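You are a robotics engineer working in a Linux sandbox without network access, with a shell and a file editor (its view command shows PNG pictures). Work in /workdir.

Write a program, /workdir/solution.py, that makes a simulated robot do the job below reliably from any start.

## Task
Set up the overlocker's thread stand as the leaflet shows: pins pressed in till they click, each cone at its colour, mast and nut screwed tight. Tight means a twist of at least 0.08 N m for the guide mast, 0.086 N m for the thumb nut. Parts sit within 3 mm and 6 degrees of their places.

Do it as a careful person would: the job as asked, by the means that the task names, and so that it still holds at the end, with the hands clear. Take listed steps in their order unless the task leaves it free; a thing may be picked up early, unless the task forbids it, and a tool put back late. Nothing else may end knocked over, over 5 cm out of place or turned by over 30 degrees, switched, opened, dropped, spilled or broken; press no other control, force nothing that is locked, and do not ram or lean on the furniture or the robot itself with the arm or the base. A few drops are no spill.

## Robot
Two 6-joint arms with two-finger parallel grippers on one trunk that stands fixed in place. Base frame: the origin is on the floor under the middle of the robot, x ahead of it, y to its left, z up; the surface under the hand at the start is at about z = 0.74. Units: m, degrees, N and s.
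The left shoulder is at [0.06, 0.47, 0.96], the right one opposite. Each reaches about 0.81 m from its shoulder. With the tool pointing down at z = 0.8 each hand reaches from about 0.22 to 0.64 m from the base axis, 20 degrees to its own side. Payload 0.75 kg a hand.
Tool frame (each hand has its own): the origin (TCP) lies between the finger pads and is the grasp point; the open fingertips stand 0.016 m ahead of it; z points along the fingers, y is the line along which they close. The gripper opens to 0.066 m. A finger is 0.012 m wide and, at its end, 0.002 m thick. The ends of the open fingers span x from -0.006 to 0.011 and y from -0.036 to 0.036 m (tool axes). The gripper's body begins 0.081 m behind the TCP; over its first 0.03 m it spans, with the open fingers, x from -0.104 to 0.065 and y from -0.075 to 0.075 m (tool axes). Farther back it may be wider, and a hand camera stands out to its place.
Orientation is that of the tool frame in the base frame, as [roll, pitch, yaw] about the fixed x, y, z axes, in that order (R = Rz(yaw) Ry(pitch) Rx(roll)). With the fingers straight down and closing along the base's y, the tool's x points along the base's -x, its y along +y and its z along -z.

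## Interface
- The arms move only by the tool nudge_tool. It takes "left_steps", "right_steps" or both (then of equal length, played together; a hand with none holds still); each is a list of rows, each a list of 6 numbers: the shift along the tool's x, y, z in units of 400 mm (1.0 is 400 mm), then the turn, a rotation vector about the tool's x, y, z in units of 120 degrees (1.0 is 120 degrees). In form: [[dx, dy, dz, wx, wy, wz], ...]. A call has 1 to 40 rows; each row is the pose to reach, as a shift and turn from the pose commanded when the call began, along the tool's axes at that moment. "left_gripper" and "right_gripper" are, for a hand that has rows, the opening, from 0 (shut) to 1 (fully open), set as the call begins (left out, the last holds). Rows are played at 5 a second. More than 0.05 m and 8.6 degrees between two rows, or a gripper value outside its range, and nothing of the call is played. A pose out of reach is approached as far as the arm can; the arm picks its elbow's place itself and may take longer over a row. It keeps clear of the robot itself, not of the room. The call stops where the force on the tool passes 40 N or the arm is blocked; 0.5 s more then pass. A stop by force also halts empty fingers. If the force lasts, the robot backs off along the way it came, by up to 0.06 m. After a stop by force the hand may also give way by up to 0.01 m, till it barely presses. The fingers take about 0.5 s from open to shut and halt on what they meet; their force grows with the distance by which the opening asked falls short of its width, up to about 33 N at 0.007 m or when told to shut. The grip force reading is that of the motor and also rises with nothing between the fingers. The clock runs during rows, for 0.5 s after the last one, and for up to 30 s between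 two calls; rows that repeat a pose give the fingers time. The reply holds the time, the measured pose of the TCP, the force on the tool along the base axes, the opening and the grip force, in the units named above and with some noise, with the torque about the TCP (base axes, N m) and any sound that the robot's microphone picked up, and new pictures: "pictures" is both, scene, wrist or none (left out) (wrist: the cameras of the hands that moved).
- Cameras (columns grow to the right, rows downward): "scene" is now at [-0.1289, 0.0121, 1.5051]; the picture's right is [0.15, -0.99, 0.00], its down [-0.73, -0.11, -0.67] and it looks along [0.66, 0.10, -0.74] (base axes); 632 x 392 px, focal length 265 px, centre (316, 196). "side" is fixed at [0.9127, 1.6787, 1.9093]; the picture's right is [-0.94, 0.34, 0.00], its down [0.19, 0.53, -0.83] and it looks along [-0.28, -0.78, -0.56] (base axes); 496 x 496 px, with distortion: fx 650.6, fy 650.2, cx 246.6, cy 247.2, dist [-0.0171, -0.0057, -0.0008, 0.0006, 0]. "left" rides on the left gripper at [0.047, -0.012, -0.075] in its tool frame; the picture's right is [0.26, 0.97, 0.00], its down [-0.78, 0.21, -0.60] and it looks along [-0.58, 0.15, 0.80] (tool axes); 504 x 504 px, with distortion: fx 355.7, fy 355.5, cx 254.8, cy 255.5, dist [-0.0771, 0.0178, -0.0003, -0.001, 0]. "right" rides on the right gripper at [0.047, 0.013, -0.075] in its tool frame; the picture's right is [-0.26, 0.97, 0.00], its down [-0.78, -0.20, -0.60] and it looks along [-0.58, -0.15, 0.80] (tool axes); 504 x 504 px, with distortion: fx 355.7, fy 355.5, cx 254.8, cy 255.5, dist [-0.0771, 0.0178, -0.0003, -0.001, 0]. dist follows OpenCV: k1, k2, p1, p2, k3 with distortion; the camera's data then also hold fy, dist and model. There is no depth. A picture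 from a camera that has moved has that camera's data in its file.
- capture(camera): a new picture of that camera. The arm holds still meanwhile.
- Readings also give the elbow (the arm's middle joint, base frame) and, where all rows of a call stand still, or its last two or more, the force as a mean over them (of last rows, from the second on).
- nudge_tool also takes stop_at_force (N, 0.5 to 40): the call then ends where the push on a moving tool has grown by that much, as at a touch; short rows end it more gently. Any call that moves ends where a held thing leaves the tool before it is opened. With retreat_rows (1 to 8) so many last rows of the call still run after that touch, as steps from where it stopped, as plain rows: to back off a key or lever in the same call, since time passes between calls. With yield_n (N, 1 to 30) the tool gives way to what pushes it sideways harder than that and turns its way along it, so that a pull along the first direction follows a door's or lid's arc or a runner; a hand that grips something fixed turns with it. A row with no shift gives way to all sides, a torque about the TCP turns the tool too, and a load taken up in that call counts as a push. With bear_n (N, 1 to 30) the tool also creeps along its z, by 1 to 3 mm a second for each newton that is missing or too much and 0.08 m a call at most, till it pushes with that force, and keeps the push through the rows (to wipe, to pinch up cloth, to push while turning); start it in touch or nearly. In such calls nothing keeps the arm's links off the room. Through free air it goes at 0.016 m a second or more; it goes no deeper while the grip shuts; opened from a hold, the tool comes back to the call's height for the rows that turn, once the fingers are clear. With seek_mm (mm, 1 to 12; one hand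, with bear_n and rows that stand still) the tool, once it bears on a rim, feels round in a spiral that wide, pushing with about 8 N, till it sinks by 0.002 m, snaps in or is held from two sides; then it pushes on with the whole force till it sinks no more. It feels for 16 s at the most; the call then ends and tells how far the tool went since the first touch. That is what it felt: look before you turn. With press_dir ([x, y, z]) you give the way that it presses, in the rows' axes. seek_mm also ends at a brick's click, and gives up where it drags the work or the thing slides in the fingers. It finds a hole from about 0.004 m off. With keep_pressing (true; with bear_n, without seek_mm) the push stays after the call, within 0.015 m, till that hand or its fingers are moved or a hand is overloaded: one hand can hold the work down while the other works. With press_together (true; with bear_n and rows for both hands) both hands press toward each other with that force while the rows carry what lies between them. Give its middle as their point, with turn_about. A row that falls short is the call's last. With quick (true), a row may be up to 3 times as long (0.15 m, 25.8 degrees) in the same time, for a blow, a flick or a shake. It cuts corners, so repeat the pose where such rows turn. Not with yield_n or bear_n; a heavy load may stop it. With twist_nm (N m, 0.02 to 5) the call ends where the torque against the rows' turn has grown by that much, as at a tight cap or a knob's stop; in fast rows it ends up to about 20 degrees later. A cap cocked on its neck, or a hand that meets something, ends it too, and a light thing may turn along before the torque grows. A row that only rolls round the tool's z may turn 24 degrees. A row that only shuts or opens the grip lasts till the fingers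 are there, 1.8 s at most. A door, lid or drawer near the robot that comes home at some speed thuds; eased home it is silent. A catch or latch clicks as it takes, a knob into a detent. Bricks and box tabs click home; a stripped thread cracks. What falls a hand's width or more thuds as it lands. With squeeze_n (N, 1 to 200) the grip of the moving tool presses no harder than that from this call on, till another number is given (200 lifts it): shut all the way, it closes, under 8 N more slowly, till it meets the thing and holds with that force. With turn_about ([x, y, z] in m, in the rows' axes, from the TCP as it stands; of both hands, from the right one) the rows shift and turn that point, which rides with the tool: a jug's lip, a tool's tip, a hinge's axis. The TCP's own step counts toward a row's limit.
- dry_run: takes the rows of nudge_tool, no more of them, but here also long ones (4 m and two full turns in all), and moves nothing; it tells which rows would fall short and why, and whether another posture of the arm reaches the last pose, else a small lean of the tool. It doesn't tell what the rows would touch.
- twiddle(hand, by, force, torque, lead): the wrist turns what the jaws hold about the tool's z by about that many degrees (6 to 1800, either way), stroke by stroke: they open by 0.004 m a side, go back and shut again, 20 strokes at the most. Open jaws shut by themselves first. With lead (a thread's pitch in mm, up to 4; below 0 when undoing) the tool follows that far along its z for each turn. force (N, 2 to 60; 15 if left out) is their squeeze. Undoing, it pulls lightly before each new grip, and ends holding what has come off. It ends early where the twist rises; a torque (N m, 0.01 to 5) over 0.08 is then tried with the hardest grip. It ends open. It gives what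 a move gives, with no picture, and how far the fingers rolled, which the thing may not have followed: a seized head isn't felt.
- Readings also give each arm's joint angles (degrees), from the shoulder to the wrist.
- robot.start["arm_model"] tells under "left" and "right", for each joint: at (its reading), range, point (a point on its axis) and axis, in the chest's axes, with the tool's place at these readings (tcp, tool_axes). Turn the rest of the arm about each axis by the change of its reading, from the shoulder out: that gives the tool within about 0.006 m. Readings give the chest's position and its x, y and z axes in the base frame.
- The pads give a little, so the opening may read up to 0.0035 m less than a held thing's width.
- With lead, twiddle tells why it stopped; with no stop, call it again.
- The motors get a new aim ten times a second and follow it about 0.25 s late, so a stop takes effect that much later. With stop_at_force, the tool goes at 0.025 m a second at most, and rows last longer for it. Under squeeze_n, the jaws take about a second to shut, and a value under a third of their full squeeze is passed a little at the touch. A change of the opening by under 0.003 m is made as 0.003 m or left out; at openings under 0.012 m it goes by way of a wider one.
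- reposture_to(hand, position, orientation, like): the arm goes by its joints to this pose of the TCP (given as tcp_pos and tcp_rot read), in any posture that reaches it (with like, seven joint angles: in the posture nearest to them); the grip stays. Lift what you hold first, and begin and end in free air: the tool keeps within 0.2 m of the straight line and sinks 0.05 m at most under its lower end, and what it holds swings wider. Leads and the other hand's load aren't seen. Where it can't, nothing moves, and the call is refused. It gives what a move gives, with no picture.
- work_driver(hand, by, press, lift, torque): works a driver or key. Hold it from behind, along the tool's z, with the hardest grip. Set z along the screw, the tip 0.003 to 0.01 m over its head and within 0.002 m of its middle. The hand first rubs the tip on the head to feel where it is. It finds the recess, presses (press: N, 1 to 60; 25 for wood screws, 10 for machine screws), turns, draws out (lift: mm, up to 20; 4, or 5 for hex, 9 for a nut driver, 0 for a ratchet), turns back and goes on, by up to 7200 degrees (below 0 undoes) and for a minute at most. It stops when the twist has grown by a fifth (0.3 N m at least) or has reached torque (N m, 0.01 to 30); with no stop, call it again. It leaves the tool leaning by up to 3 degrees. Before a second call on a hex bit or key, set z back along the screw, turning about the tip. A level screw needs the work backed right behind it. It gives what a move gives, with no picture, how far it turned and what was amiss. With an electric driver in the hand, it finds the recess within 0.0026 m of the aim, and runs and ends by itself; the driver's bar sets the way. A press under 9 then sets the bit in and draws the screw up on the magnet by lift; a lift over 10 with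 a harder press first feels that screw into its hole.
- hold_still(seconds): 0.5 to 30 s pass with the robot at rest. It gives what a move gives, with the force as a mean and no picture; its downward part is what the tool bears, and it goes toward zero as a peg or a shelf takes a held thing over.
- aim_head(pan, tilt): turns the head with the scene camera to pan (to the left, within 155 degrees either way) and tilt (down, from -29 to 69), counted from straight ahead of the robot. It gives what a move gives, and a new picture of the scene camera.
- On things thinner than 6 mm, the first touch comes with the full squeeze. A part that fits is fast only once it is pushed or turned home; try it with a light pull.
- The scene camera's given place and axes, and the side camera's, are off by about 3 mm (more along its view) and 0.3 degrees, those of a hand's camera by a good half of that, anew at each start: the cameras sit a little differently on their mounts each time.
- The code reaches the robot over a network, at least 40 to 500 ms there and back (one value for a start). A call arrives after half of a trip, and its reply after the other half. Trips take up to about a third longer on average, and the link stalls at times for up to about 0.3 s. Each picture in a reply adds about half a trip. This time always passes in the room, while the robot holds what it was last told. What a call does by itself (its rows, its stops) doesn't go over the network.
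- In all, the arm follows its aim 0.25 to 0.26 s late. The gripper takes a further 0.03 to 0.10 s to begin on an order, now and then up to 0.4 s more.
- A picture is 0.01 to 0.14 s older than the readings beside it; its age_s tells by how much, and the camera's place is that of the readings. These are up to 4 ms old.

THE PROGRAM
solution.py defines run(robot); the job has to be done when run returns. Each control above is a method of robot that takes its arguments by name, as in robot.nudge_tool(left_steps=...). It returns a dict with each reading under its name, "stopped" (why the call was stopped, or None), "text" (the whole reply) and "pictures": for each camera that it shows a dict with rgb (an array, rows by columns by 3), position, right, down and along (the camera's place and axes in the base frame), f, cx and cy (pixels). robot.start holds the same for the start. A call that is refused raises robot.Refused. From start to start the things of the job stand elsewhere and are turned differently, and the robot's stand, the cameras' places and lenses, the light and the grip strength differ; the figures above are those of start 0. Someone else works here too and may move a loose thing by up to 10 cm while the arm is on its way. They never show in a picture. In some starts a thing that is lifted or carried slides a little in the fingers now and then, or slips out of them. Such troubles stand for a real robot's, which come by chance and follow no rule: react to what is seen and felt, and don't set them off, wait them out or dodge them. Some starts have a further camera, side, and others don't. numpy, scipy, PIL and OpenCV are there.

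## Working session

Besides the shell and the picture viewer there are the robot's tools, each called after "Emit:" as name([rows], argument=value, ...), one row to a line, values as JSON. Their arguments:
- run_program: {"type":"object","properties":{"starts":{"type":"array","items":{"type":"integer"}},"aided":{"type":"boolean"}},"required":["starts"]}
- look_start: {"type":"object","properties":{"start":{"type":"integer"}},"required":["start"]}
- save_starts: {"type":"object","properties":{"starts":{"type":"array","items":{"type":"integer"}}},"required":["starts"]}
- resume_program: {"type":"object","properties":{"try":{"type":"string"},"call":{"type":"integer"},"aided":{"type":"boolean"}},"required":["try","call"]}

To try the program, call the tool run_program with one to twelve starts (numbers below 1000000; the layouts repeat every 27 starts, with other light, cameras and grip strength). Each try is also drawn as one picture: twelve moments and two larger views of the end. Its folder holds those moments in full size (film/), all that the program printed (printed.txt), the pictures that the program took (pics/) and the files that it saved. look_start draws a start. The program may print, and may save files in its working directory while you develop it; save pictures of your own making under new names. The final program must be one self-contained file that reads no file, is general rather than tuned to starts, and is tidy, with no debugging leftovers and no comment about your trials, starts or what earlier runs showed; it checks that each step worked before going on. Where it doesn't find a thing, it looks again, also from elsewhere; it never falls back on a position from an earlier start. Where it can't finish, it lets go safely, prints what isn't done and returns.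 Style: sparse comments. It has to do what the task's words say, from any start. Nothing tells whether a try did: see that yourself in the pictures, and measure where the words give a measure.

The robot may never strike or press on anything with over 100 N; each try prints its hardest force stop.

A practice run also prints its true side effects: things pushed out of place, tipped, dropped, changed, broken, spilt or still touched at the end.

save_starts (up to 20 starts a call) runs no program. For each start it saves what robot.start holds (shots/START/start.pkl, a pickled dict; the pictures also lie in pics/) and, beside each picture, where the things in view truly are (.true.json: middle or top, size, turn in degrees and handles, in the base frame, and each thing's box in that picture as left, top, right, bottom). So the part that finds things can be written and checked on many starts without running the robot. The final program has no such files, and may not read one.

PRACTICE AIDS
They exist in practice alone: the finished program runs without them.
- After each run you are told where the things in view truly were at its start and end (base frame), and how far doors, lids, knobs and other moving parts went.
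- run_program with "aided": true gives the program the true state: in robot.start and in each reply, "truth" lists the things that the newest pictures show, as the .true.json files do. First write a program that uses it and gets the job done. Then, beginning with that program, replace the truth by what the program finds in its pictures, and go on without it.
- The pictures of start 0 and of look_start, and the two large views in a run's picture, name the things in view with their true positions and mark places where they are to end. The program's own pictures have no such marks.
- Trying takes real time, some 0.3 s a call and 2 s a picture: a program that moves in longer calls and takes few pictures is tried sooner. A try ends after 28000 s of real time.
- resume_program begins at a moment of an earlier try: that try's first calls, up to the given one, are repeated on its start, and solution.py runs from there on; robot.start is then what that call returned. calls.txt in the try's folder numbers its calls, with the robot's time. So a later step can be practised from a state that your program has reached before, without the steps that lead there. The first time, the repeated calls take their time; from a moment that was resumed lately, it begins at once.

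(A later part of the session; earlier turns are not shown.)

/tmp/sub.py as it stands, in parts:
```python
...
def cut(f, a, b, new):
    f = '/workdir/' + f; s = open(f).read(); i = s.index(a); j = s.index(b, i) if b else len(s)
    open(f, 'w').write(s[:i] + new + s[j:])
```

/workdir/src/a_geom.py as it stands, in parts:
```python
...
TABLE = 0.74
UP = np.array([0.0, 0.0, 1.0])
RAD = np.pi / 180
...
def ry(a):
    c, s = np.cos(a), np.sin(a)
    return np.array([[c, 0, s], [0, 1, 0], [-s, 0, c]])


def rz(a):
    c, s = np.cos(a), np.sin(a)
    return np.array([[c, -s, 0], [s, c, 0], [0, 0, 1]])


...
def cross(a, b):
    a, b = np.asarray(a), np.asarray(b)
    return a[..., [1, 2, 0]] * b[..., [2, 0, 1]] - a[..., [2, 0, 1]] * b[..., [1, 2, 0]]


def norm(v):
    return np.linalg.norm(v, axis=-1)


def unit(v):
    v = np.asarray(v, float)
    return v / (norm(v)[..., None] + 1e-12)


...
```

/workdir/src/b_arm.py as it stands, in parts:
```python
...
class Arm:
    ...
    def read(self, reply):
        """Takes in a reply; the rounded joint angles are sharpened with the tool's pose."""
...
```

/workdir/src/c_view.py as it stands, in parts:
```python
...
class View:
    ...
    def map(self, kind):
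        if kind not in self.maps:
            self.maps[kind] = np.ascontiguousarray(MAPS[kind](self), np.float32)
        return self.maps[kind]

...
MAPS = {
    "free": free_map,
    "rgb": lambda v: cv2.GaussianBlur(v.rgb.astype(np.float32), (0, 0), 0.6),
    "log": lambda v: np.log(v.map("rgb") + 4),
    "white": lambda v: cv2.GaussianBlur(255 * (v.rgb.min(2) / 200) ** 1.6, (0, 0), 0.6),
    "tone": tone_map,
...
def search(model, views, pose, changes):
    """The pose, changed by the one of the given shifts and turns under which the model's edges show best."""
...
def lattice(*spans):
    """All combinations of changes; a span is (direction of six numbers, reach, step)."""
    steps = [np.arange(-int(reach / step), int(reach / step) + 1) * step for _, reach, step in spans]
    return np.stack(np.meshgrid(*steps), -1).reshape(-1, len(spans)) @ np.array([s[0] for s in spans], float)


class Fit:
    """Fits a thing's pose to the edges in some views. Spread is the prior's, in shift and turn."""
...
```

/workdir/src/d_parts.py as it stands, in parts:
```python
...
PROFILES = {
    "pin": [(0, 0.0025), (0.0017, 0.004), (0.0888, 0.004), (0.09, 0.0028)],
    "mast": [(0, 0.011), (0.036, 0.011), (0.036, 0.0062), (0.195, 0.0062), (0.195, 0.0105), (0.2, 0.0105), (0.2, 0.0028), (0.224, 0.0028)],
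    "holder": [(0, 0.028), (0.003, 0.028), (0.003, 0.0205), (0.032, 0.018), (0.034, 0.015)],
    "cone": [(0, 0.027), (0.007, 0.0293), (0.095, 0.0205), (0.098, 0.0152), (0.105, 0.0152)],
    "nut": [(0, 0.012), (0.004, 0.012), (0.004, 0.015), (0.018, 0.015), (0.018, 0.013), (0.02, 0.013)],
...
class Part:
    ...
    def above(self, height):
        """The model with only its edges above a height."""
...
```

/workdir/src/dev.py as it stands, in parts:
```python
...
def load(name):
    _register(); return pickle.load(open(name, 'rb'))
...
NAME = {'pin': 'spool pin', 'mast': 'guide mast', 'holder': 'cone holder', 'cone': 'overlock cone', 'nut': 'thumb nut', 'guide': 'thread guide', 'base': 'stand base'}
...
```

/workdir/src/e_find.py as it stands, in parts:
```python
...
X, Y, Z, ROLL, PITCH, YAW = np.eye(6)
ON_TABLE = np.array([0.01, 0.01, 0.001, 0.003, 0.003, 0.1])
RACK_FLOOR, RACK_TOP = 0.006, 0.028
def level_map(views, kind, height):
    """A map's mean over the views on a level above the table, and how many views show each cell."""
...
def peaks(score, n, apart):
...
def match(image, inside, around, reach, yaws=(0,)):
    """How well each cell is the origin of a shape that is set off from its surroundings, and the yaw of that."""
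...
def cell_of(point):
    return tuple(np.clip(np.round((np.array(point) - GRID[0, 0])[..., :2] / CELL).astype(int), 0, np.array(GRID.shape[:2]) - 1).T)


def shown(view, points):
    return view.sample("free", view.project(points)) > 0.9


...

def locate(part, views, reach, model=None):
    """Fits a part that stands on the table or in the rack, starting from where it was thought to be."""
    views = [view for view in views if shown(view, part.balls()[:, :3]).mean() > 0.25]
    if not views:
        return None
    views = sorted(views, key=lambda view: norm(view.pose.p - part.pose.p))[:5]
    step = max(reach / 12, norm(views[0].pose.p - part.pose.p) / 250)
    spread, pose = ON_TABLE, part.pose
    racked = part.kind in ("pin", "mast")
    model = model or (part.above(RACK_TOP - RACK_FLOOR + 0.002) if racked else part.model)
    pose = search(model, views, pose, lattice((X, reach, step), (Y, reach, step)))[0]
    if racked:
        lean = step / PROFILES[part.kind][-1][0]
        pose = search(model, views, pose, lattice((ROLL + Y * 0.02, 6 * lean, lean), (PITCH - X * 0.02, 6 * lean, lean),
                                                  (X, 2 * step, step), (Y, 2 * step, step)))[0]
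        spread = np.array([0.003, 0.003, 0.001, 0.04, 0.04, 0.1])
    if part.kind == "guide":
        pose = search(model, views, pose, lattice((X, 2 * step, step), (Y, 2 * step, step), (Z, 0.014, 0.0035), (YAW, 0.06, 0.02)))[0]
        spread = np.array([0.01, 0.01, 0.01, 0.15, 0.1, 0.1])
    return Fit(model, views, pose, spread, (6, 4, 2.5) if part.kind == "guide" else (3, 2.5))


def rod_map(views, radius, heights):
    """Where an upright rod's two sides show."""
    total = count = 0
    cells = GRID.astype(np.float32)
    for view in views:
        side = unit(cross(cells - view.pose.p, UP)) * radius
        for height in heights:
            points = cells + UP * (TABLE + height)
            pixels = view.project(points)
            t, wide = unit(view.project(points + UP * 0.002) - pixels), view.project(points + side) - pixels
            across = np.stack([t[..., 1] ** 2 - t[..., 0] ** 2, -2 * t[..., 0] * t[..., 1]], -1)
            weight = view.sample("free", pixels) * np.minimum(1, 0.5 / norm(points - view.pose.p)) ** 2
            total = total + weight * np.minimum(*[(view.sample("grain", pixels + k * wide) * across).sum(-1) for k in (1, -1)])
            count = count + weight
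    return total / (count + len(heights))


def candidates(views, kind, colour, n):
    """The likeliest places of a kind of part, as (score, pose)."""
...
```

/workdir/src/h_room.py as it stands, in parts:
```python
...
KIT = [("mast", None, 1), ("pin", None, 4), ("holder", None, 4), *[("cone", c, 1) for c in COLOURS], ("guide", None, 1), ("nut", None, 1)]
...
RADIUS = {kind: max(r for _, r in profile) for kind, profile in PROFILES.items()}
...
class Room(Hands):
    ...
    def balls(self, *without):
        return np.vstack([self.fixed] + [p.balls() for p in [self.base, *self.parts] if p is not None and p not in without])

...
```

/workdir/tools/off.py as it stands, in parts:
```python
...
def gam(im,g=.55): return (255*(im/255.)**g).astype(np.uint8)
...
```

```bash
cd /workdir; for s in 2 3 8 9 11 13 15 17 21; do echo == $s; grep -E "^(TROUBLE|LIE|DROP|skip|Traceback|.*Error)" runs/043_start$s/out.txt | cut -c1-220; done; cat tools/off.py
```

```text
== 2
DROP mast 5 12 [0.57 0.21 0.81] [0.57 0.21 0.96]
DROP pin 8 26 [0.54 0.36 0.95] [0.54 0.36 1.03]
TROUBLE pin the pin has slipped out of the fingers
DROP holder 6 18 [0.35 0.26 0.87] [0.35 0.25 0.91]
DROP holder 4 7 [0.36 0.12 0.82] [0.36 0.12 0.85]
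skip blue cone
skip blue cone
DROP nut 9 18 [ 0.36 -0.04  0.89] [ 0.36 -0.03  0.92]
DROP guide 4 20 [0.45 0.38 0.83] [0.43 0.37 0.85]
LIE [('l pin', 90, 0.004), (' mast', 90, 0.011)]
== 3
TROUBLE the holder is not where it was
DROP mast 4 15 [0.55 0.11 0.85] [0.55 0.11 0.99]
DROP pin 6 26 [0.55 0.18 0.9 ] [0.54 0.18 0.99]
DROP pin 6 22 [0.51 0.21 0.83] [0.51 0.21 0.92]
DROP holder 6 10 [ 0.31 -0.06  0.82] [ 0.31 -0.06  0.86]
DROP holder 4 10 [0.35 0.03 0.8 ] [0.35 0.03 0.84]
DROP blue cone 3 20 [ 0.57 -0.22  0.78] [ 0.57 -0.22  0.87]
DROP red cone 6 21 [ 0.43 -0.37  0.9 ] [ 0.43 -0.37  0.99]
DROP nut 9 20 [ 0.36 -0.27  0.87] [ 0.36 -0.27  0.9 ]
DROP guide 6 22 [0.46 0.16 0.85] [0.44 0.13 0.87]
LIE [('older', 30, 0.029), (' cone', 95, 0.024), ('guide', 15, 0.019), (' mast', 90, 0.011)]
== 8
DROP mast 4 10 [0.56 0.1  0.83] [0.56 0.1  0.97]
DROP pin 6 23 [0.53 0.14 0.84] [0.52 0.14 0.92]
DROP pin 5 16 [0.55 0.25 0.87] [0.55 0.25 0.96]
DROP holder 3 16 [ 0.57 -0.04  0.79] [ 0.57 -0.04  0.82]
DROP holder 3 22 [0.55 0.48 0.81] [0.55 0.48 0.84]
DROP red cone 5 32 [ 0.41 -0.48  0.85] [ 0.42 -0.48  0.94]
DROP blue cone 4 17 [ 0.53 -0.3   0.79] [ 0.53 -0.3   0.88]
TROUBLE nut the nut is not where it was
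TROUBLE guide the guide has slipped out of the fingers
LIE [(' cone', 96, 0.025)]
== 9
TROUBLE the holder is not where it was
DROP mast 6 14 [0.54 0.25 0.83] [0.53 0.25 0.98]
DROP pin 6 20 [0.56 0.38 0.83] [0.55 0.38 0.92]
DROP pin 5 22 [0.56 0.43 0.85] [0.56 0.43 0.94]
DROP holder 3 17 [0.5  0.42 0.78] [0.5  0.42 0.82]
DROP holder 7 28 [ 0.36 -0.15  0.79] [ 0.36 -0.15  0.82]
DROP blue cone 5 20 [ 0.63 -0.32  0.87] [ 0.63 -0.32  0.96]
DROP yellow cone 3 23 [ 0.65 -0.2   0.78] [ 0.64 -0.2   0.87]
DROP nut 3 16 [ 0.34 -0.11  0.83] [ 0.34 -0.11  0.85]
DROP guide 6 31 [0.31 0.34 0.82] [0.34 0.33 0.84]
LIE [('older', 15, 0.024), (' cone', 96, 0.025), ('guide', 13, 0.015), (' mast', 84, 0.021)]
== 11
DROP mast 6 13 [0.4  0.17 0.81] [0.41 0.17 0.96]
DROP pin 4 31 [0.57 0.36 0.85] [0.57 0.36 0.93]
DROP pin 5 24 [0.6  0.29 0.88] [0.6  0.29 0.97]
DROP holder 3 6 [0.26 0.05 0.81] [0.26 0.04 0.84]
DROP holder 8 22 [ 0.29 -0.27  0.87] [ 0.29 -0.27  0.91]
DROP yellow cone 7 35 [ 0.45 -0.41  0.87] [ 0.45 -0.41  0.96]
DROP blue cone 8 15 [ 0.52 -0.16  0.81] [ 0.52 -0.16  0.9 ]
DROP nut 6 30 [ 0.38 -0.36  0.9 ] [ 0.38 -0.36  0.92]
TROUBLE nut a place is out of reach
DROP guide 9 14 [0.35 0.17 0.92] [0.33 0.16 0.95]
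LIE [(' cone', 95, 0.024), ('older', 28, 0.028)]
== 13
DROP mast 3 17 [0.58 0.16 0.84] [0.58 0.16 0.99]
DROP pin 7 21 [0.48 0.31 0.88] [0.48 0.31 0.96]
DROP pin 4 20 [0.57 0.21 0.88] [0.56 0.21 0.97]
DROP holder 9 33 [ 0.33 -0.28  0.85] [ 0.34 -0.28  0.88]
DROP holder 7 33 [ 0.47 -0.61  0.88] [ 0.47 -0.61  0.91]
DROP yellow cone 5 28 [ 0.7  -0.43  0.87] [ 0.7  -0.43  0.96]
DROP red cone 6 32 [ 0.43 -0.46  0.85] [ 0.43 -0.46  0.94]
DROP nut 4 22 [ 0.33 -0.24  0.81] [ 0.34 -0.24  0.84]
DROP guide 7 17 [0.46 0.12 0.88] [0.4  0.13 0.9 ]
LIE []
== 15
DROP mast 7 10 [0.4  0.05 0.84] [0.4  0.05 0.99]
DROP pin 5 41 [0.44 0.32 0.9 ] [0.44 0.32 0.99]
DROP pin 8 20 [0.47 0.2  0.94] [0.47 0.2  1.03]
DROP holder 8 36 [0.56 0.52 0.87] [0.55 0.52 0.9 ]
DROP holder 5 12 [ 0.46 -0.1   0.8 ] [ 0.46 -0.09  0.84]
DROP yellow cone 5 32 [ 0.4  -0.39  0.84] [ 0.4  -0.39  0.93]
DROP blue cone 4 23 [ 0.38 -0.15  0.78] [ 0.39 -0.15  0.87]
skip nut
DROP guide 5 19 [0.22 0.23 0.84] [0.28 0.2  0.86]
LIE [(' cone', 96, 0.025), ('guide', 12, 0.014), (' mast', 96, 0.02)]
== 17
DROP mast 5 17 [0.52 0.15 0.86] [0.52 0.15 1.01]
DROP pin 8 23 [0.5  0.28 0.85] [0.49 0.28 0.94]
DROP pin 7 17 [0.5  0.18 0.87] [0.5  0.18 0.96]
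DROP holder 6 24 [ 0.53 -0.03  0.79] [ 0.53 -0.04  0.83]
TROUBLE holder the holder has slipped out of the fingers
DROP blue cone 5 24 [ 0.49 -0.16  0.78] [ 0.49 -0.15  0.87]
DROP yellow cone 9 23 [ 0.49 -0.31  0.89] [ 0.5  -0.31  0.98]
DROP nut 4 33 [ 0.28 -0.18  0.8 ] [ 0.28 -0.18  0.82]
DROP guide 6 41 [0.39 0.38 0.9 ] [0.36 0.39 0.92]
LIE [('guide', 14, 0.018)]
== 21
DROP mast 8 20 [0.55 0.11 0.86] [0.55 0.12 1.01]
DROP pin 6 23 [0.44 0.23 0.79] [0.44 0.23 0.88]
DROP pin 7 22 [0.47 0.28 0.83] [0.47 0.28 0.92]
DROP holder 3 6 [0.27 0.11 0.81] [0.27 0.11 0.85]
DROP holder 7 12 [0.39 0.01 0.82] [0.39 0.01 0.86]
DROP red cone 8 16 [ 0.39 -0.2   0.84] [ 0.39 -0.2   0.93]
DROP blue cone 5 28 [ 0.53 -0.34  0.83] [ 0.53 -0.34  0.92]
DROP nut 9 25 [ 0.27 -0.19  0.85] [ 0.27 -0.19  0.88]
DROP guide 3 17 [0.34 0.25 0.83] [0.31 0.23 0.85]
LIE [(' cone', 96, 0.025), (' cone', 96, 0.025), ('l pin', 90, 0.004), (' mast', 90, 0.011)]
"""offline: from off import * gives the program's names"""
import glob,os,sys,pickle
sys.path.insert(0,'/workdir/tools')
os.makedirs('/tmp/off',exist_ok=True); _c=os.getcwd(); os.chdir('/tmp/off')
for _f in sorted(glob.glob('/workdir/src/[a-z]_*.py'))+['/workdir/src/dev.py']:
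    exec(compile(open(_f).read(),_f,'exec'))
os.chdir(_c); _out=sys.stdout
from mont import mont
from tab import truth
def use(*fs):
    for f in fs: exec(compile(open(f).read(),f,'exec'),globals())
    return globals()
class Replay:
    class Refused(Exception): pass
    def __init__(s,run): s.L=pickle.load(open(f'/workdir/runs/{run}/log.pkl','rb')); s.start=s.L[0]['reply']; s.n=0
    def __getattr__(s,name):
        def g(**kw):
            s.n+=1; assert s.L[s.n]['call']==name,(s.n,name,s.L[s.n]['call']); return s.L[s.n]['reply']
        return g
def grid(v,o,ex,ey,nx,ny,res,major=0.01):
    """rectified view on a plane with a grid; centre at o"""
    gx,gy=np.meshgrid(np.arange(-nx,nx)*res,-np.arange(-ny,ny)*res)
    u=v.project(np.array(o)+gx[...,None]*ex+gy[...,None]*ey).astype(np.float32)
    im=cv2.remap(v.rgb[:,:,::-1],u[...,0],u[...,1],cv2.INTER_CUBIC)
    m=int(round(major/res))
    im[ny%m::m,::4]=(255,160,0); im[::4,nx%m::m]=(255,160,0); im[ny,::2]=(0,255,0); im[::2,nx]=(0,255,0)
    return im
def overlay(v,model,pose,scale=2,im=None,col=(255,0,255)):
    if im is None: im=cv2.resize(v.rgb[:,:,::-1],None,fx=scale,fy=scale,interpolation=cv2.INTER_CUBIC)
    for kind,e in [model(pose.inv()(v.pose.p))]:
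        for u in v.project(pose(e[:,:3])): cv2.circle(im,tuple(np.round((u+.5)*scale-.5).astype(int).tolist()),1,col,-1)
    return im
def gam(im,g=.55): return (255*(im/255.)**g).astype(np.uint8)
def elev(v,p,nx,ny,res,major=.01):
    d=unit(np.r_[(np.array(p)-v.pose.p)[:2],0]); return grid(v,p,cross(d,UP),UP,nx,ny,res,major)
```

```bash
cd /workdir && tail -5 runs/043_start13/out.txt | cut -c1-300; cat > /tmp/d1.py <<'E'
import sys; sys.path.insert(0,'/workdir/tools')
from off import *
s=sys.argv[1]
views,T=load(f'/workdir/runs/043_start{s}/views.pkl')
print(len(views))
for t in T: print(t['name'],t['centre'],t['yaw'],t['tilt'],{k:v for k,v in t.items() if k not in('name','centre','yaw','tilt','box','size')})
ims=[cv2.resize(gam(v.rgb[::-1,::-1,::-1],.8),None,fx=.75,fy=.75,interpolation=cv2.INTER_AREA) for v in views]
while len(ims)%4: ims.append(ims[0]*0)
cv2.imwrite('/workdir/v/a.png',np.vstack([np.hstack(ims[k:k+4]) for k in range(0,len(ims),4)]))
E
python3 /tmp/d1.py 21
```

```text
DROP guide 7 17 [0.46 0.12 0.88] [0.4  0.13 0.9 ]
    HEARD 249 heard: thud
  base found 976 1.0 [-0.36  0.07  0.01]
CHECKPOINT drop 276 576.3
LIE []
14
stand base [0.287, -0.052, 0.756] -89.0 0 {'foot_top_z': [0.74, 0.772]}
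cone holder [0.271, 0.163, 0.757] 94.0 0 {'foot_top_z': [0.74, 0.774]}
overlock cone [0.499, -0.456, 0.792] -91.0 0 {'foot_top_z': [0.74, 0.845]}
cone holder [0.377, -0.004, 0.757] 7.0 0 {'foot_top_z': [0.74, 0.774]}
overlock cone [0.351, -0.266, 0.792] 150.0 0 {'foot_top_z': [0.74, 0.845]}
cone holder [0.55, -0.073, 0.757] -105.0 0 {'foot_top_z': [0.74, 0.774]}
overlock cone [0.486, -0.178, 0.765] 84.0 96 {'foot_top_z': [0.719, 0.81]}
cone holder [0.595, -0.185, 0.757] -161.0 0 {'foot_top_z': [0.74, 0.774]}
overlock cone [0.416, -0.404, 0.765] 122.0 96 {'foot_top_z': [0.728, 0.802]}
thread guide [0.325, 0.236, 0.749] -57.0 4 {'foot_top_z': [0.74, 0.757]}
spool pin [0.434, 0.234, 0.744] -40.0 90 {'foot_top_z': [0.739, 0.75]}
spool pin [0.441, 0.229, 0.785] -90.0 0 {'foot_top_z': [0.74, 0.83]}
spool pin [0.536, 0.255, 0.791] -66.0 0 {'foot_top_z': [0.746, 0.836]}
spool pin [0.552, 0.219, 0.791] -66.0 0 {'foot_top_z': [0.746, 0.836]}
guide mast [0.651, 0.181, 0.751] 159.0 90 {'foot_top_z': [0.736, 0.766]}
thumb nut [0.273, -0.187, 0.768] -33.0 0 {'foot_top_z': [0.758, 0.778]}
guide rest [0.379, 0.255, 0.746] -90.0 0 {'foot_top_z': [0.74, 0.752]}
pin block [0.539, 0.248, 0.754] -66.0 0 {'foot_top_z': [0.74, 0.768]}
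```

View /workdir/v/a.png

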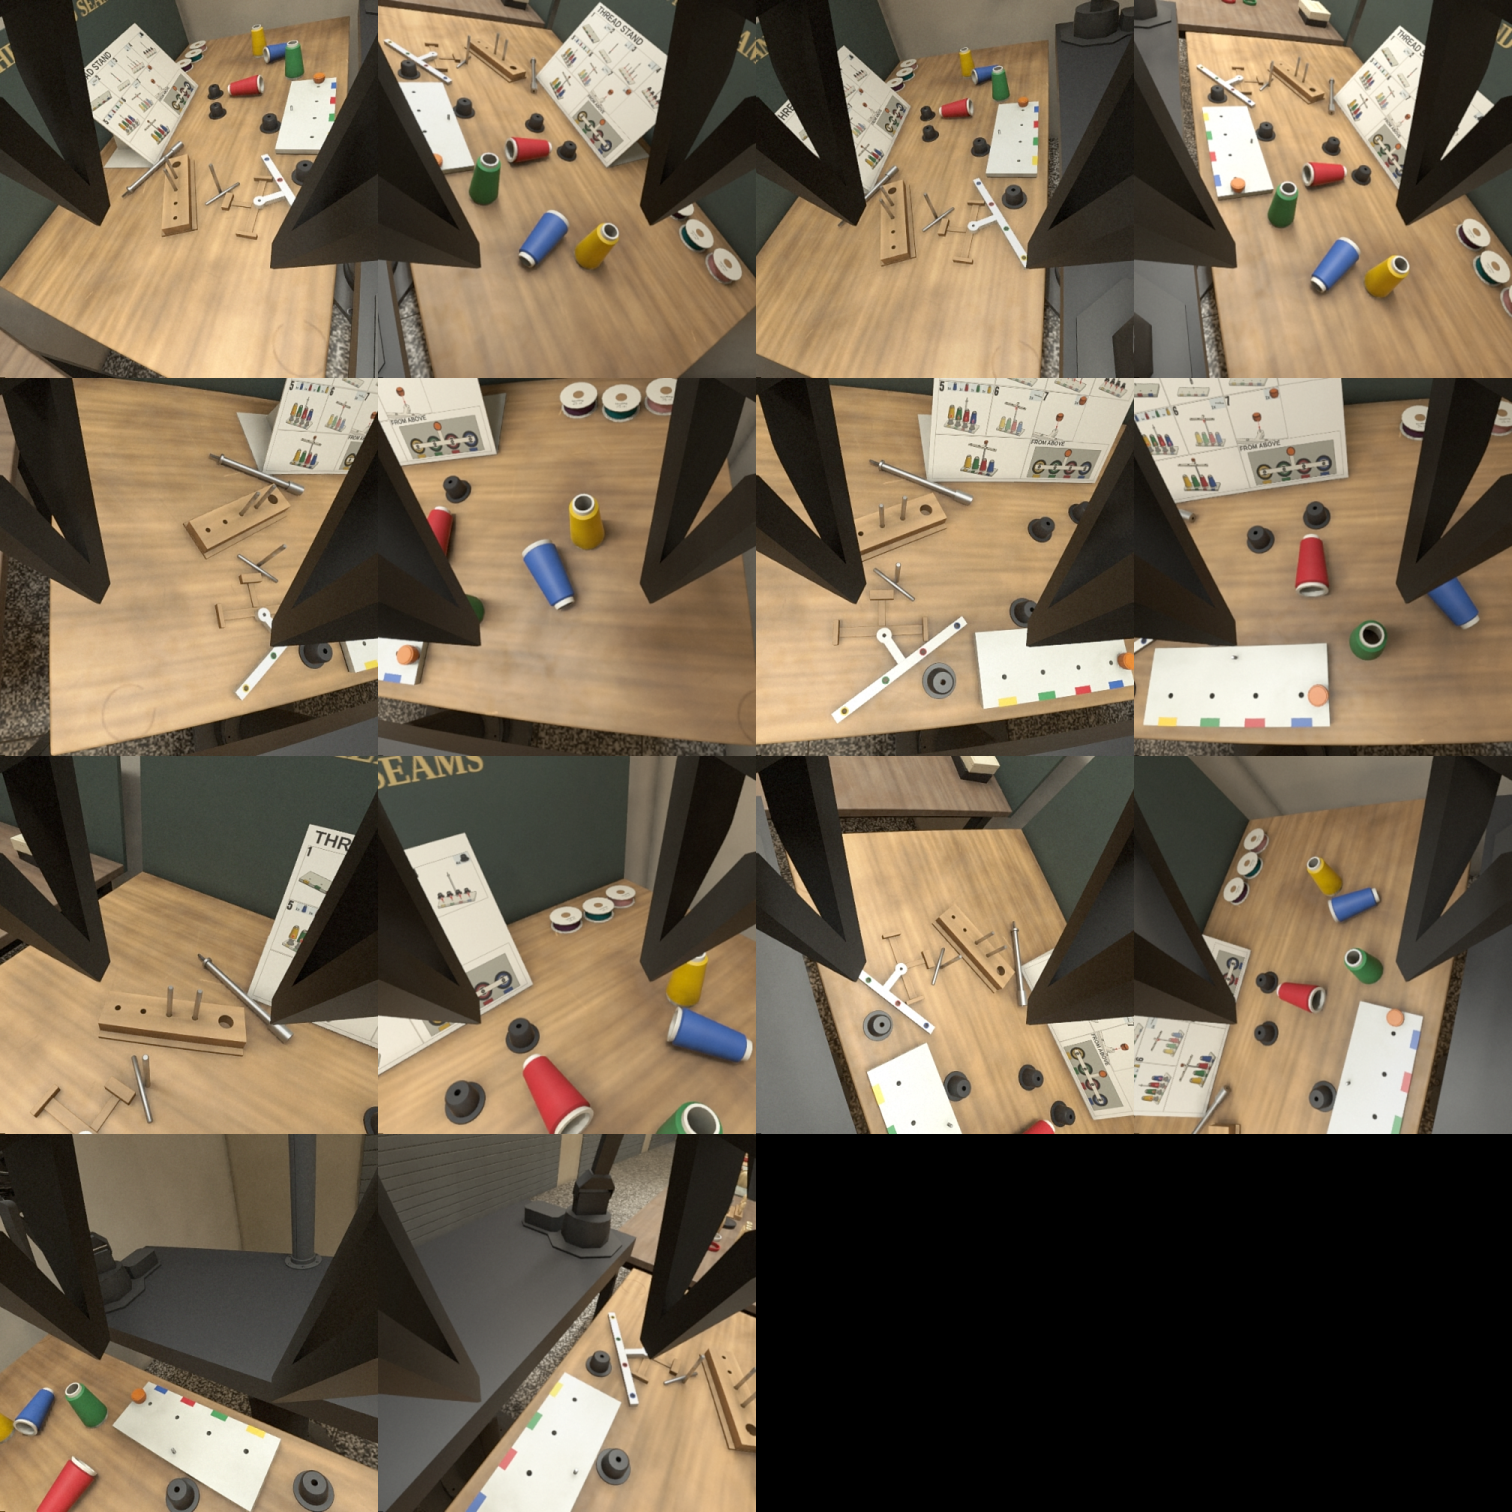

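```bash
cd /workdir && grep -H "slipped out" runs/0[3-4]*/out.txt | cut -c1-230; echo; for r in 042_start5 042_start6 042_start14; do echo == $r; grep -B3 -A12 "slipped out" runs/$r/out.txt | grep -v -E "creep|kept|anchor" | cut -c1-260; done | head -90
```

```text
runs/032_start25/out.txt:TROUBLE put mast 1 of 1 in its place : the mast has slipped out of the fingers @ mount/thread/bring/check_hold 64
runs/039_start25/out.txt:TROUBLE put cone 1 of 4 in its place : the yellow cone has slipped out of the fingers @ mount/fetch/set_aside/put_down/bring/move/follow/play/<genexpr>/send 473
runs/042_start14/out.txt:TROUBLE put guide 1 of 1 in its place : the guide has slipped out of the fingers @ mount/fetch/pick/line/follow/play/<genexpr>/send 1022
runs/042_start5/out.txt:TROUBLE put guide 1 of 1 in its place : the guide has slipped out of the fingers @ mount/thread/bring/move/follow/play/<genexpr>/send 739
runs/042_start6/out.txt:TROUBLE put pin 3 of 4 in its place : the pin has slipped out of the fingers @ mount/fetch/pick/line/follow/play/<genexpr>/send 378
runs/042_start6/out.txt:TROUBLE put holder 1 of 4 in its place : the holder has slipped out of the fingers @ mount/thread/bring/move/follow/play/<genexpr>/send 521
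runs/042_start6/out.txt:TROUBLE put holder 2 of 4 in its place : the holder has slipped out of the fingers @ mount/thread/bring/move/follow/play/<genexpr>/send 598
runs/042_start6/out.txt:TROUBLE put holder 2 of 4 in its place : the holder has slipped out of the fingers @ mount/thread/bring/move/follow/play/<genexpr>/send 637
runs/043_start17/out.txt:TROUBLE holder the holder has slipped out of the fingers
runs/043_start2/out.txt:TROUBLE pin the pin has slipped out of the fingers
runs/043_start8/out.txt:TROUBLE guide the guide has slipped out of the fingers

== 042_start5
  gripped 0.013 32.5 [-0.07 -0.48 -0.05]
    HEARD 738 stopped in row 4 (left hand): the held thing left the tool; the commanded pose is now the measured one
TROUBLE put guide 1 of 1 in its place : the guide has slipped out of the fingers @ mount/thread/bring/move/follow/play/<genexpr>/send 739
  base found 587 1.0 [ 0.09 -0.12 -0.04]
stock [('guide', [363.0, 387.0]), ('nut', [284.0, -100.0])]
STEP put guide 1 of 1 in its place
fetch guide 0 [0.3] 1442.9
pick guide left tilt 5 (234, np.float64(1.0), array([0.85, 0.71, 0.21]), 'T:1.8,-1.3,z-1.0,tilt4/4.6 yaw-18')
  gripped 0.013 32.2 [ 0.88 -0.76  0.04]
== 042_start6
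  gripped 0.0065 32.7 [0.85 0.25 0.77]
    HEARD 377 stopped in row 6 (left hand): the held thing left the tool; the commanded pose is now the measured one
TROUBLE put pin 3 of 4 in its place : the pin has slipped out of the fingers @ mount/fetch/pick/line/follow/play/<genexpr>/send 378
  base found 795 0.99 [ 0.21 -0.26 -0.05]
stock [('pin', [570.0, 361.0]), ('pin', [562.0, 322.0]), ('holder', [589.0, -189.0]), ('holder', [576.0, 31.0]), ('holder', [588.0, 472.0]), ('holder', [299.0, -286.0]), ('yellow cone', [548.0, -410.0]), ('green cone', [483.0, -298.0]), ('red cone', [375.0, -4
STEP put pin 3 of 4 in its place
fetch pin 0 [0.9] 922.8
pick pin left tilt 25 (63, np.float64(0.85), array([ 0.42, -0.45,  0.38]), 'T:-0.6,0.6,z-0.9,tilt0/0.2')
--
  gripped 0.0364 12.8 [ 0.8   0.36 -0.31]
    HEARD 520 stopped in row 7 (left hand): the held thing left the tool; the commanded pose is now the measured one
TROUBLE put holder 1 of 4 in its place : the holder has slipped out of the fingers @ mount/thread/bring/move/follow/play/<genexpr>/send 521
  base found 794 0.99 [-0.12 -0.03  0.  ]
stock [('holder', [590.0, -188.0]), ('holder', [497.0, 403.0]), ('holder', [576.0, 31.0]), ('holder', [299.0, -286.0]), ('yellow cone', [548.0, -410.0]), ('green cone', [484.0, -297.0]), ('red cone', [376.0, -427.0]), ('blue cone', [572.0, -269.0]), ('guide', 
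STEP put holder 1 of 4 in its place
fetch holder 1 [2.6] 1184.0
pick holder left tilt 15 (54, np.float64(0.83), array([0.54, 0.04, 0.33]), 'T:-1.1,-0.2,z-0.7,tilt0/0.0')
--
  gripped 0.0369 15.8 [-0.55 -1.49 -1.37]
    HEARD 597 stopped in row 5 (right hand): the held thing left the tool; the commanded pose is now the measured one
TROUBLE put holder 2 of 4 in its place : the holder has slipped out of the fingers @ mount/thread/bring/move/follow/play/<genexpr>/send 598
  base found 719 0.99 [0.22 0.12 0.  ]
stock [('holder', [590.0, -189.0]), ('holder', [314.0, -245.0]), ('holder', [576.0, 31.0]), ('yellow cone', [548.0, -410.0]), ('green cone', [484.0, -297.0]), ('red cone', [375.0, -427.0]), ('blue cone', [572.0, -269.0]), ('guide', [300.0, 340.0]), ('nut', [53
STEP put holder 2 of 4 in its place
fetch holder 2 [2.6] 1341.8
pick holder right tilt 15 (55, np.float64(0.85), array([0.89, 0.3 , 0.15]), 'T:0.3,-0.5,z-0.2,tilt0/0.0')
  gripped 0.0371 15.8 [-0.3  -0.91 -0.74]
    HEARD 636 stopped in row 7 (right hand): the held thing left the tool; the commanded pose is now the measured one
TROUBLE put holder 2 of 4 in its place : the holder has slipped out of the fingers @ mount/thread/bring/move/follow/play/<genexpr>/send 637
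  base found 722 1.0 [-0.02 -0.07 -0.02]
stock [('holder', [590.0, -189.0]), ('holder', [576.0, 30.0]), ('holder', [340.0, -166.0]), ('yellow cone', [548.0, -410.0]), ('green cone', [484.0, -297.0]), ('red cone', [376.0, -427.0]), ('blue cone', [572.0, -269.0]), ('guide', [300.0, 340.0]), ('nut', [53
STEP put holder 2 of 4 in its place
fetch holder 2 [2.4] 1432.6
pick holder right tilt 15 (52, np.float64(0.8), array([0.37, 0.61, 0.07]), 'T:0.1,-0.0,z-0.3,tilt0/0.0')
== 042_start14
  gripped 0.0148 31.1 [ 1.27  0.01 -0.57]
    HEARD 1021 stopped in row 8 (left hand): the held thing left the tool; the commanded pose is now the measured one
TROUBLE put guide 1 of 1 in its place : the guide has slipped out of the fingers @ mount/fetch/pick/line/follow/play/<genexpr>/send 1022
  base found 443 1.0 [-0.2   0.15  0.04]
stock [('guide', [499.0, 356.0]), ('nut', [292.0, -187.0])]
STEP put guide 1 of 1 in its place
fetch guide 0 [2.3] 2024.6
pick guide left tilt 5 (182, np.float64(0.84), array([ 0.21, -0.06,  1.12]), 'T:-2.5,0.2,z-0.5,tilt0/0.1 yaw-38')
```

```bash
cd /workdir
cp -r src bak/src_043
cat > /tmp/d2.py <<'E'
import sys; sys.path.insert(0,'/workdir/tools')
from off import *
for s in sys.argv[1:]:
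    views,T=load(f'/workdir/runs/043_start{s}/views.pkl'); J=load(f'/workdir/runs/043_start{s}/ck_drop.pkl')
    print('==',s,len(views),len(T))
    for kind,colour,n in KIT:
        out=[]
        for score,pose in candidates(views,kind,colour,n+4):
            part=Part(kind,pose,colour); fit=locate(part,views,0.008)
            if not fit: continue
            c=fit.pose([0,-0.027,0.006] if kind=='guide' else UP*PROFILES[kind][-1][0]/2)
            tt=[t for t in T if t['name']==NAME[kind]]
            t=min(tt,key=lambda t:norm(t['centre']-c)) if tt else None
            d=(t['centre']-c)*1e3 if t else np.zeros(3)
            if score+fit.share>.6: out.append('%.2f+%.2f'%(score,fit.share)+(' [%.0f,z%.0f,t%d]'%(norm(d[:2]),d[2],t['tilt']) if t and norm(d)<45 else ' [-]'))
        print(kind,colour or '',' '.join(out))
E
time python3 /tmp/d2.py 2 3 8 9 11 13 15 17 21
```

```text
== 2 14 16
mast  
pin  0.54+0.92 [3,z-0,t0] 0.52+0.94 [4,z-0,t0] 0.40+0.90 [4,z-0,t0] 0.19+0.58 [-] 0.19+0.61 [-]
holder  0.84+0.35 [5,z18,t0] 0.83+0.86 [3,z-0,t0] 0.71+0.93 [5,z-0,t0] 0.61+0.96 [5,z-0,t0] 0.55+0.28 [-] 0.50+0.19 [-] 0.49+0.22 [-] 0.47+0.24 [-]
cone yellow 0.70+0.86 [4,z0,t0]
cone green 0.73+0.86 [5,z0,t0]
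cone red 0.65+0.91 [5,z-0,t0]
cone blue 0.72+0.87 [4,z0,t0]
guide  0.72+0.99 [4,z0,t6] 0.56+0.67 [-] 0.54+0.52 [-] 0.50+0.43 [-] 0.50+0.61 [-]
nut  0.85+0.69 [4,z0,t0]
== 3 14 16
mast  
pin  0.53+0.91 [3,z-0,t0] 0.50+0.95 [4,z-0,t0] 0.31+0.74 [2,z-6,t0] 0.20+0.72 [3,z-6,t0]
holder  0.80+0.84 [5,z0,t0] 0.79+0.90 [3,z0,t0] 0.79+0.90 [3,z-0,t0] 0.75+0.23 [2,z12,t30] 0.53+0.25 [-] 0.52+0.28 [-] 0.48+0.19 [-] 0.45+0.26 [-]
cone yellow 0.78+0.72 [5,z0,t0]
cone green 0.72+0.81 [4,z0,t0]
cone red 0.69+0.25 [20,z-29,t95]
cone blue 0.73+0.81 [4,z-0,t0]
guide  0.79+1.00 [3,z0,t15] 0.63+0.72 [-] 0.54+0.54 [-] 0.53+0.69 [-] 0.51+0.63 [24,z3,t15]
nut  0.84+0.69 [4,z1,t0]
== 8 14 16
mast  0.37+0.67 [8,z-5,t0]
pin  0.42+0.78 [8,z-0,t0] 0.40+0.78 [8,z-0,t0] 0.31+0.61 [7,z-6,t0] 0.29+0.58 [-] 0.26+0.37 [-]
holder  0.90+0.80 [7,z0,t0] 0.86+0.71 [7,z-0,t0] 0.85+0.72 [8,z-0,t0] 0.74+0.70 [7,z-0,t0] 0.50+0.10 [-] 0.50+0.20 [-] 0.49+0.17 [-] 0.48+0.18 [-]
cone yellow 0.65+0.78 [8,z-1,t0] 0.56+0.11 [39,z-0,t0]
cone green 0.78+0.88 [6,z-1,t0]
cone red 0.69+0.21 [21,z-27,t96] 0.41+0.21 [31,z-28,t96]
cone blue 0.74+0.80 [7,z-0,t0]
guide  0.63+0.77 [6,z-2,t6] 0.55+0.57 [-] 0.49+0.49 [-] 0.48+0.51 [-] 0.48+0.52 [-]
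nut  0.72+0.68 [6,z0,t0]
== 9 14 16
mast  
pin  0.40+0.89 [3,z-0,t0] 0.37+0.89 [3,z0,t0] 0.28+0.41 [-] 0.27+0.68 [10,z-6,t0] 0.23+0.63 [9,z-6,t0] 0.20+0.46 [-]
holder  0.87+0.52 [2,z7,t15] 0.80+0.83 [3,z1,t0] 0.69+0.95 [2,z1,t0] 0.65+0.93 [2,z0,t0] 0.57+0.26 [-] 0.55+0.18 [-] 0.50+0.13 [-] 0.48+0.25 [-]
cone yellow 0.67+0.86 [3,z-1,t0]
cone green 0.71+0.84 [3,z-0,t0]
cone red 0.74+0.89 [3,z-1,t0]
cone blue 0.78+0.18 [24,z-27,t96] 0.54+0.13 [30,z-28,t96]
guide  0.67+0.98 [2,z0,t13] 0.54+0.48 [-] 0.52+0.59 [-] 0.52+0.19 [-] 0.50+0.48 [-]
nut  0.76+0.76 [3,z1,t0]
== 11 14 16
mast  0.31+0.76 [6,z-5,t0]
pin  0.52+0.84 [6,z0,t0] 0.45+0.83 [6,z-0,t0] 0.44+0.74 [6,z-6,t0] 0.34+0.80 [6,z22,t0] 0.24+0.40 [-]
holder  0.82+0.80 [6,z-0,t0] 0.78+0.26 [3,z10,t28] 0.71+0.92 [3,z0,t0] 0.68+0.91 [4,z-0,t0] 0.54+0.26 [-] 0.53+0.32 [-] 0.50+0.26 [-] 0.48+0.16 [-]
cone yellow 0.72+0.08 [6,z-29,t95]
cone green 0.76+0.81 [3,z-0,t0]
cone red 0.71+0.79 [3,z-1,t0]
cone blue 0.74+0.81 [5,z-0,t0]
guide  0.56+0.52 [-] 0.50+0.14 [-] 0.49+0.11 [-] 0.49+0.16 [-] 0.49+0.19 [-]
nut  0.86+0.70 [2,z-0,t0]
== 13 14 16
mast  0.34+0.60 [8,z22,t0]
pin  0.57+0.88 [6,z0,t0] 0.50+0.90 [6,z-0,t0] 0.41+0.85 [6,z22,t0] 0.29+0.67 [6,z-6,t0] 0.22+0.51 [-] 0.21+0.45 [-]
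holder  0.75+0.95 [5,z0,t0] 0.73+0.42 [-] 0.72+0.95 [5,z0,t0] 0.57+0.64 [-] 0.54+0.26 [-] 0.52+0.19 [-] 0.52+0.30 [-] 0.51+0.28 [-]
cone yellow 0.63+0.83 [39,z-1,t0]
cone green 0.67+0.85 [5,z-0,t0]
cone red 0.75+0.85 [-]
cone blue 0.71+0.85 [7,z-1,t0]
guide  0.75+0.99 [-] 0.58+0.72 [-] 0.51+0.55 [-] 0.49+0.57 [-] 0.48+0.61 [-]
nut  0.85+0.73 [-]
== 15 14 16
mast  
pin  0.54+0.74 [11,z0,t0] 0.48+0.81 [11,z22,t0] 0.45+0.68 [10,z22,t0] 0.41+0.72 [10,z-0,t0] 0.30+0.38 [-] 0.23+0.47 [-] 0.21+0.61 [-]
holder  0.87+0.81 [11,z-0,t0] 0.87+0.79 [13,z-0,t0] 0.87+0.84 [13,z-0,t0] 0.87+0.90 [8,z0,t0] 0.53+0.14 [-] 0.50+0.19 [-] 0.48+0.19 [-] 0.43+0.21 [-]
cone yellow 0.72+0.85 [8,z-0,t0]
cone green 0.56+0.84 [6,z0,t0]
cone red 0.66+0.90 [7,z-1,t0]
cone blue 0.66+0.15 [18,z-27,t96] 0.43+0.19 [22,z-27,t96]
guide  0.72+0.97 [9,z-0,t12] 0.57+0.67 [-] 0.55+0.53 [-] 0.51+0.34 [-] 0.49+0.43 [-]
nut  0.80+0.70 [8,z1,t0]
== 17 14 16
mast  0.47+0.66 [4,z-5,t0] 0.24+0.40 [-]
pin  0.63+0.75 [4,z-6,t0] 0.54+0.94 [4,z-0,t0] 0.51+0.90 [4,z0,t0] 0.37+0.64 [4,z-6,t0] 0.27+0.51 [-] 0.26+0.43 [32,z-6,t0]
holder  0.90+0.87 [5,z-0,t0] 0.85+0.85 [5,z-0,t0] 0.82+0.99 [4,z0,t0] 0.57+0.21 [-] 0.56+0.91 [4,z-0,t0] 0.51+0.23 [-] 0.50+0.17 [-] 0.50+0.19 [-]
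cone yellow 0.76+0.86 [6,z-1,t0]
cone green 0.65+0.84 [5,z-0,t0]
cone red 0.66+0.89 [5,z-1,t0]
cone blue 0.74+0.87 [5,z-1,t0]
guide  0.70+0.99 [3,z-1,t14] 0.56+0.24 [-] 0.53+0.68 [-] 0.52+0.50 [-] 0.48+0.37 [-]
nut  0.78+0.67 [4,z0,t0]
== 21 14 18
mast  
pin  0.54+0.86 [2,z-0,t0] 0.51+0.91 [3,z-0,t0] 0.50+0.77 [2,z-6,t0] 0.25+0.38 [-] 0.24+0.40 [-]
holder  0.90+0.81 [2,z1,t0] 0.88+0.82 [2,z0,t0] 0.85+0.84 [2,z-0,t0] 0.63+0.95 [2,z0,t0] 0.53+0.14 [-] 0.48+0.25 [-] 0.48+0.19 [-] 0.47+0.28 [-]
cone yellow 0.75+0.87 [2,z-1,t0]
cone green 0.65+0.88 [2,z-1,t0]
cone red 0.60+0.20 [9,z-28,t96]
cone blue 0.71+0.19 [13,z-27,t96] 0.51+0.13 [28,z-27,t96]
guide  0.72+0.99 [2,z0,t4] 0.55+0.71 [-] 0.51+0.54 [-] 0.47+0.22 [-] 0.46+0.57 [-]
nut  0.25+0.45 [2,z18,t0]
real	0m49.622s
user	0m49.784s
sys	0m0.807s
```

```bash
cd /workdir && cat > /tmp/ed1.py <<'E'
import sys; sys.path.insert(0,'/workdir/tools')
from sub import *
cut('src/e_find.py','def locate(part','def rod_map','''def nearest_views(part, views, n=5):
    views = [view for view in views if shown(view, part.balls()[:, :3]).mean() > 0.25]
    return sorted(views, key=lambda view: norm(view.pose.p - part.pose.p))[:n]


def swing(pose, point, axis):
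    """The change of a pose that turns it about an axis through the point."""
    return np.r_[cross(axis, pose.p - point), axis]


def locate(part, views, reach):
    """Fits a loose part, starting from where it was thought to be."""
    if not (views := nearest_views(part, views)):
        return None
    step = max(reach / 12, norm(views[0].pose.p - part.pose.p) / 250)
    close, spread, pose = [(X, 2 * step, step), (Y, 2 * step, step)], ON_TABLE, part.pose
    model = part.above(RACK_TOP - RACK_FLOOR + 0.002) if part.kind in RODS and not part.fallen else part.model
    pose = search(model, views, pose, lattice((X, reach, step), (Y, reach, step)))[0]
    if part.kind == "guide":
        pose = search(model, views, pose, lattice(*close, (Z, 0.014, 0.0035), (YAW, 0.06, 0.02)))[0]
        return Fit(model, views, pose, np.array([0.01, 0.01, 0.01, 0.15, 0.1, 0.1]), (6, 4, 2.5))
    if part.fallen:
        middle, across = pose(UP * LENGTH[part.kind] / 2), unit(cross(UP, pose.axis))
        angle, shifts = 3 * step / max(LENGTH[part.kind], 0.06), [(np.r_[way, 0, 0, 0], 2 * step, step) for way in (across, UP)]
        turns = [(swing(pose, middle, axis), 3 * angle, angle) for axis in (across, cross(across, pose.axis))]
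        pose = search(model, views, pose, lattice(*turns, *shifts))[0]
        pose = search(model, views, pose, lattice((np.r_[pose.axis, 0, 0, 0], 0.02, 0.001)))[0]
        return Fit(model, views, pose, np.r_[[0.004] * 3, [0.1] * 3], (5, 3, 2.5))
    if part.kind in RODS:
        lean = step / LENGTH[part.kind]
        pose = search(model, views, pose, lattice((ROLL + Y * 0.02, 6 * lean, lean), (PITCH - X * 0.02, 6 * lean, lean), *close))[0]
        heights = lattice((Z, 0.016, 0.001)) + Z * (TABLE + RACK_TOP / 2 - pose.p[2])
        pose = search(part.above(LENGTH[part.kind] * 0.85), views, pose, heights)[0]
        spread = np.array([0.003, 0.003, 0.001, 0.04, 0.04, 0.1])
    return Fit(model, views, pose, spread, (3, 2.5))


''')
open('src/e_find.py','w').write(open('src/e_find.py').read()) if 0 else None
s=open('src/e_find.py').read().rstrip('\n')+'''


def tumbled(views, kind, colour):
    """Rough poses in which a part may have come to rest after a fall."""
    half, radius = LENGTH[kind] / 2, RADIUS[kind]
    if kind in ("holder", "nut"):
        turns = [rz(yaw * RAD) @ ry(lean * RAD) for lean in (0, 15, 30, 90, 108, 180) for yaw in range(0, 360, 20 if lean % 180 else 360)]
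        spots = [(middle, turns) for height in (0.012, 0.03) for _, middle in blobs(views, kind, None, height, 6 if kind == "holder" else 1)]
    else:
        width, spots = {"pin": 0.004, "mast": 0.007, "cone": 0.024}[kind], []
        for height in (width + 0.002, width + 0.014):
            image = level_map(views, colour or "metal", height)[0]
            score, yaws = np.swapaxes([match(image, lambda x, y: (abs(x) < half) & (abs(y) <= width), partial(beside, half, side * (width + 0.009)),
                                             half + radius, np.arange(0, 180, 4) * RAD, False) for side in (1, -1)], 0, 1)
            score, yaws = score.min(0).max(0), yaws[0][score.min(0).argmax(0)]
            spots += [(p, [rz(yaws[cell_of(p)] + flip) @ ry((90 + 5 * (kind == "cone") + slope) * RAD) for flip in (0, np.pi) for slope in (-7, 0, 7)])
                      for _, p in peaks(score, 1 if colour else 4, half)]
    return spots
'''
E
grep -n "def " tools/sub.py; cat tools/sub.py
```

```text
1:def sub(f, a, b, n=1):
5:def cut(f, a, b, new):
def sub(f, a, b, n=1):
    f = '/workdir/' + f; s = open(f).read()
    assert s.count(a) >= 1, (f, a[:70])
    open(f, 'w').write(s.replace(a, b, n))
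def cut(f, a, b, new):
    f = '/workdir/' + f; s = open(f).read(); i = s.index(a); j = s.index(b, i) if b else len(s)
    open(f, 'w').write(s[:i] + new + s[j:])
```

```bash
cd /workdir && cat > /tmp/d3.py <<'E'
import sys; sys.path.insert(0,'/workdir/tools')
from off import *
rows=[]
for s in sys.argv[1:]:
    views,T=load(f'/workdir/runs/043_start{s}/views.pkl')
    MAPS['metal']=lambda v: 1-np.maximum(v.map('wood'),v.map('plastic'))
    MAPS['blue_']=lambda v: np.clip(v.map('tone')[...,1]*3,0,1)*(1-v.map('plastic'))
    ims=[level_map(views,k,h)[0] for k,h in (('metal',0.006),('blue_',0.006),('busy',0.006))]
    rows.append(np.hstack([cv2.resize((np.clip(i,0,1)*255).astype(np.uint8)[::-1,::-1][:,20:230],None,fx=2.4,fy=2.4,interpolation=cv2.INTER_NEAREST) for i in ims]))
cv2.imwrite('/workdir/v/a.png',np.vstack(rows))
E
python3 /tmp/d3.py 2 21 15
```

```text
(no output)
```

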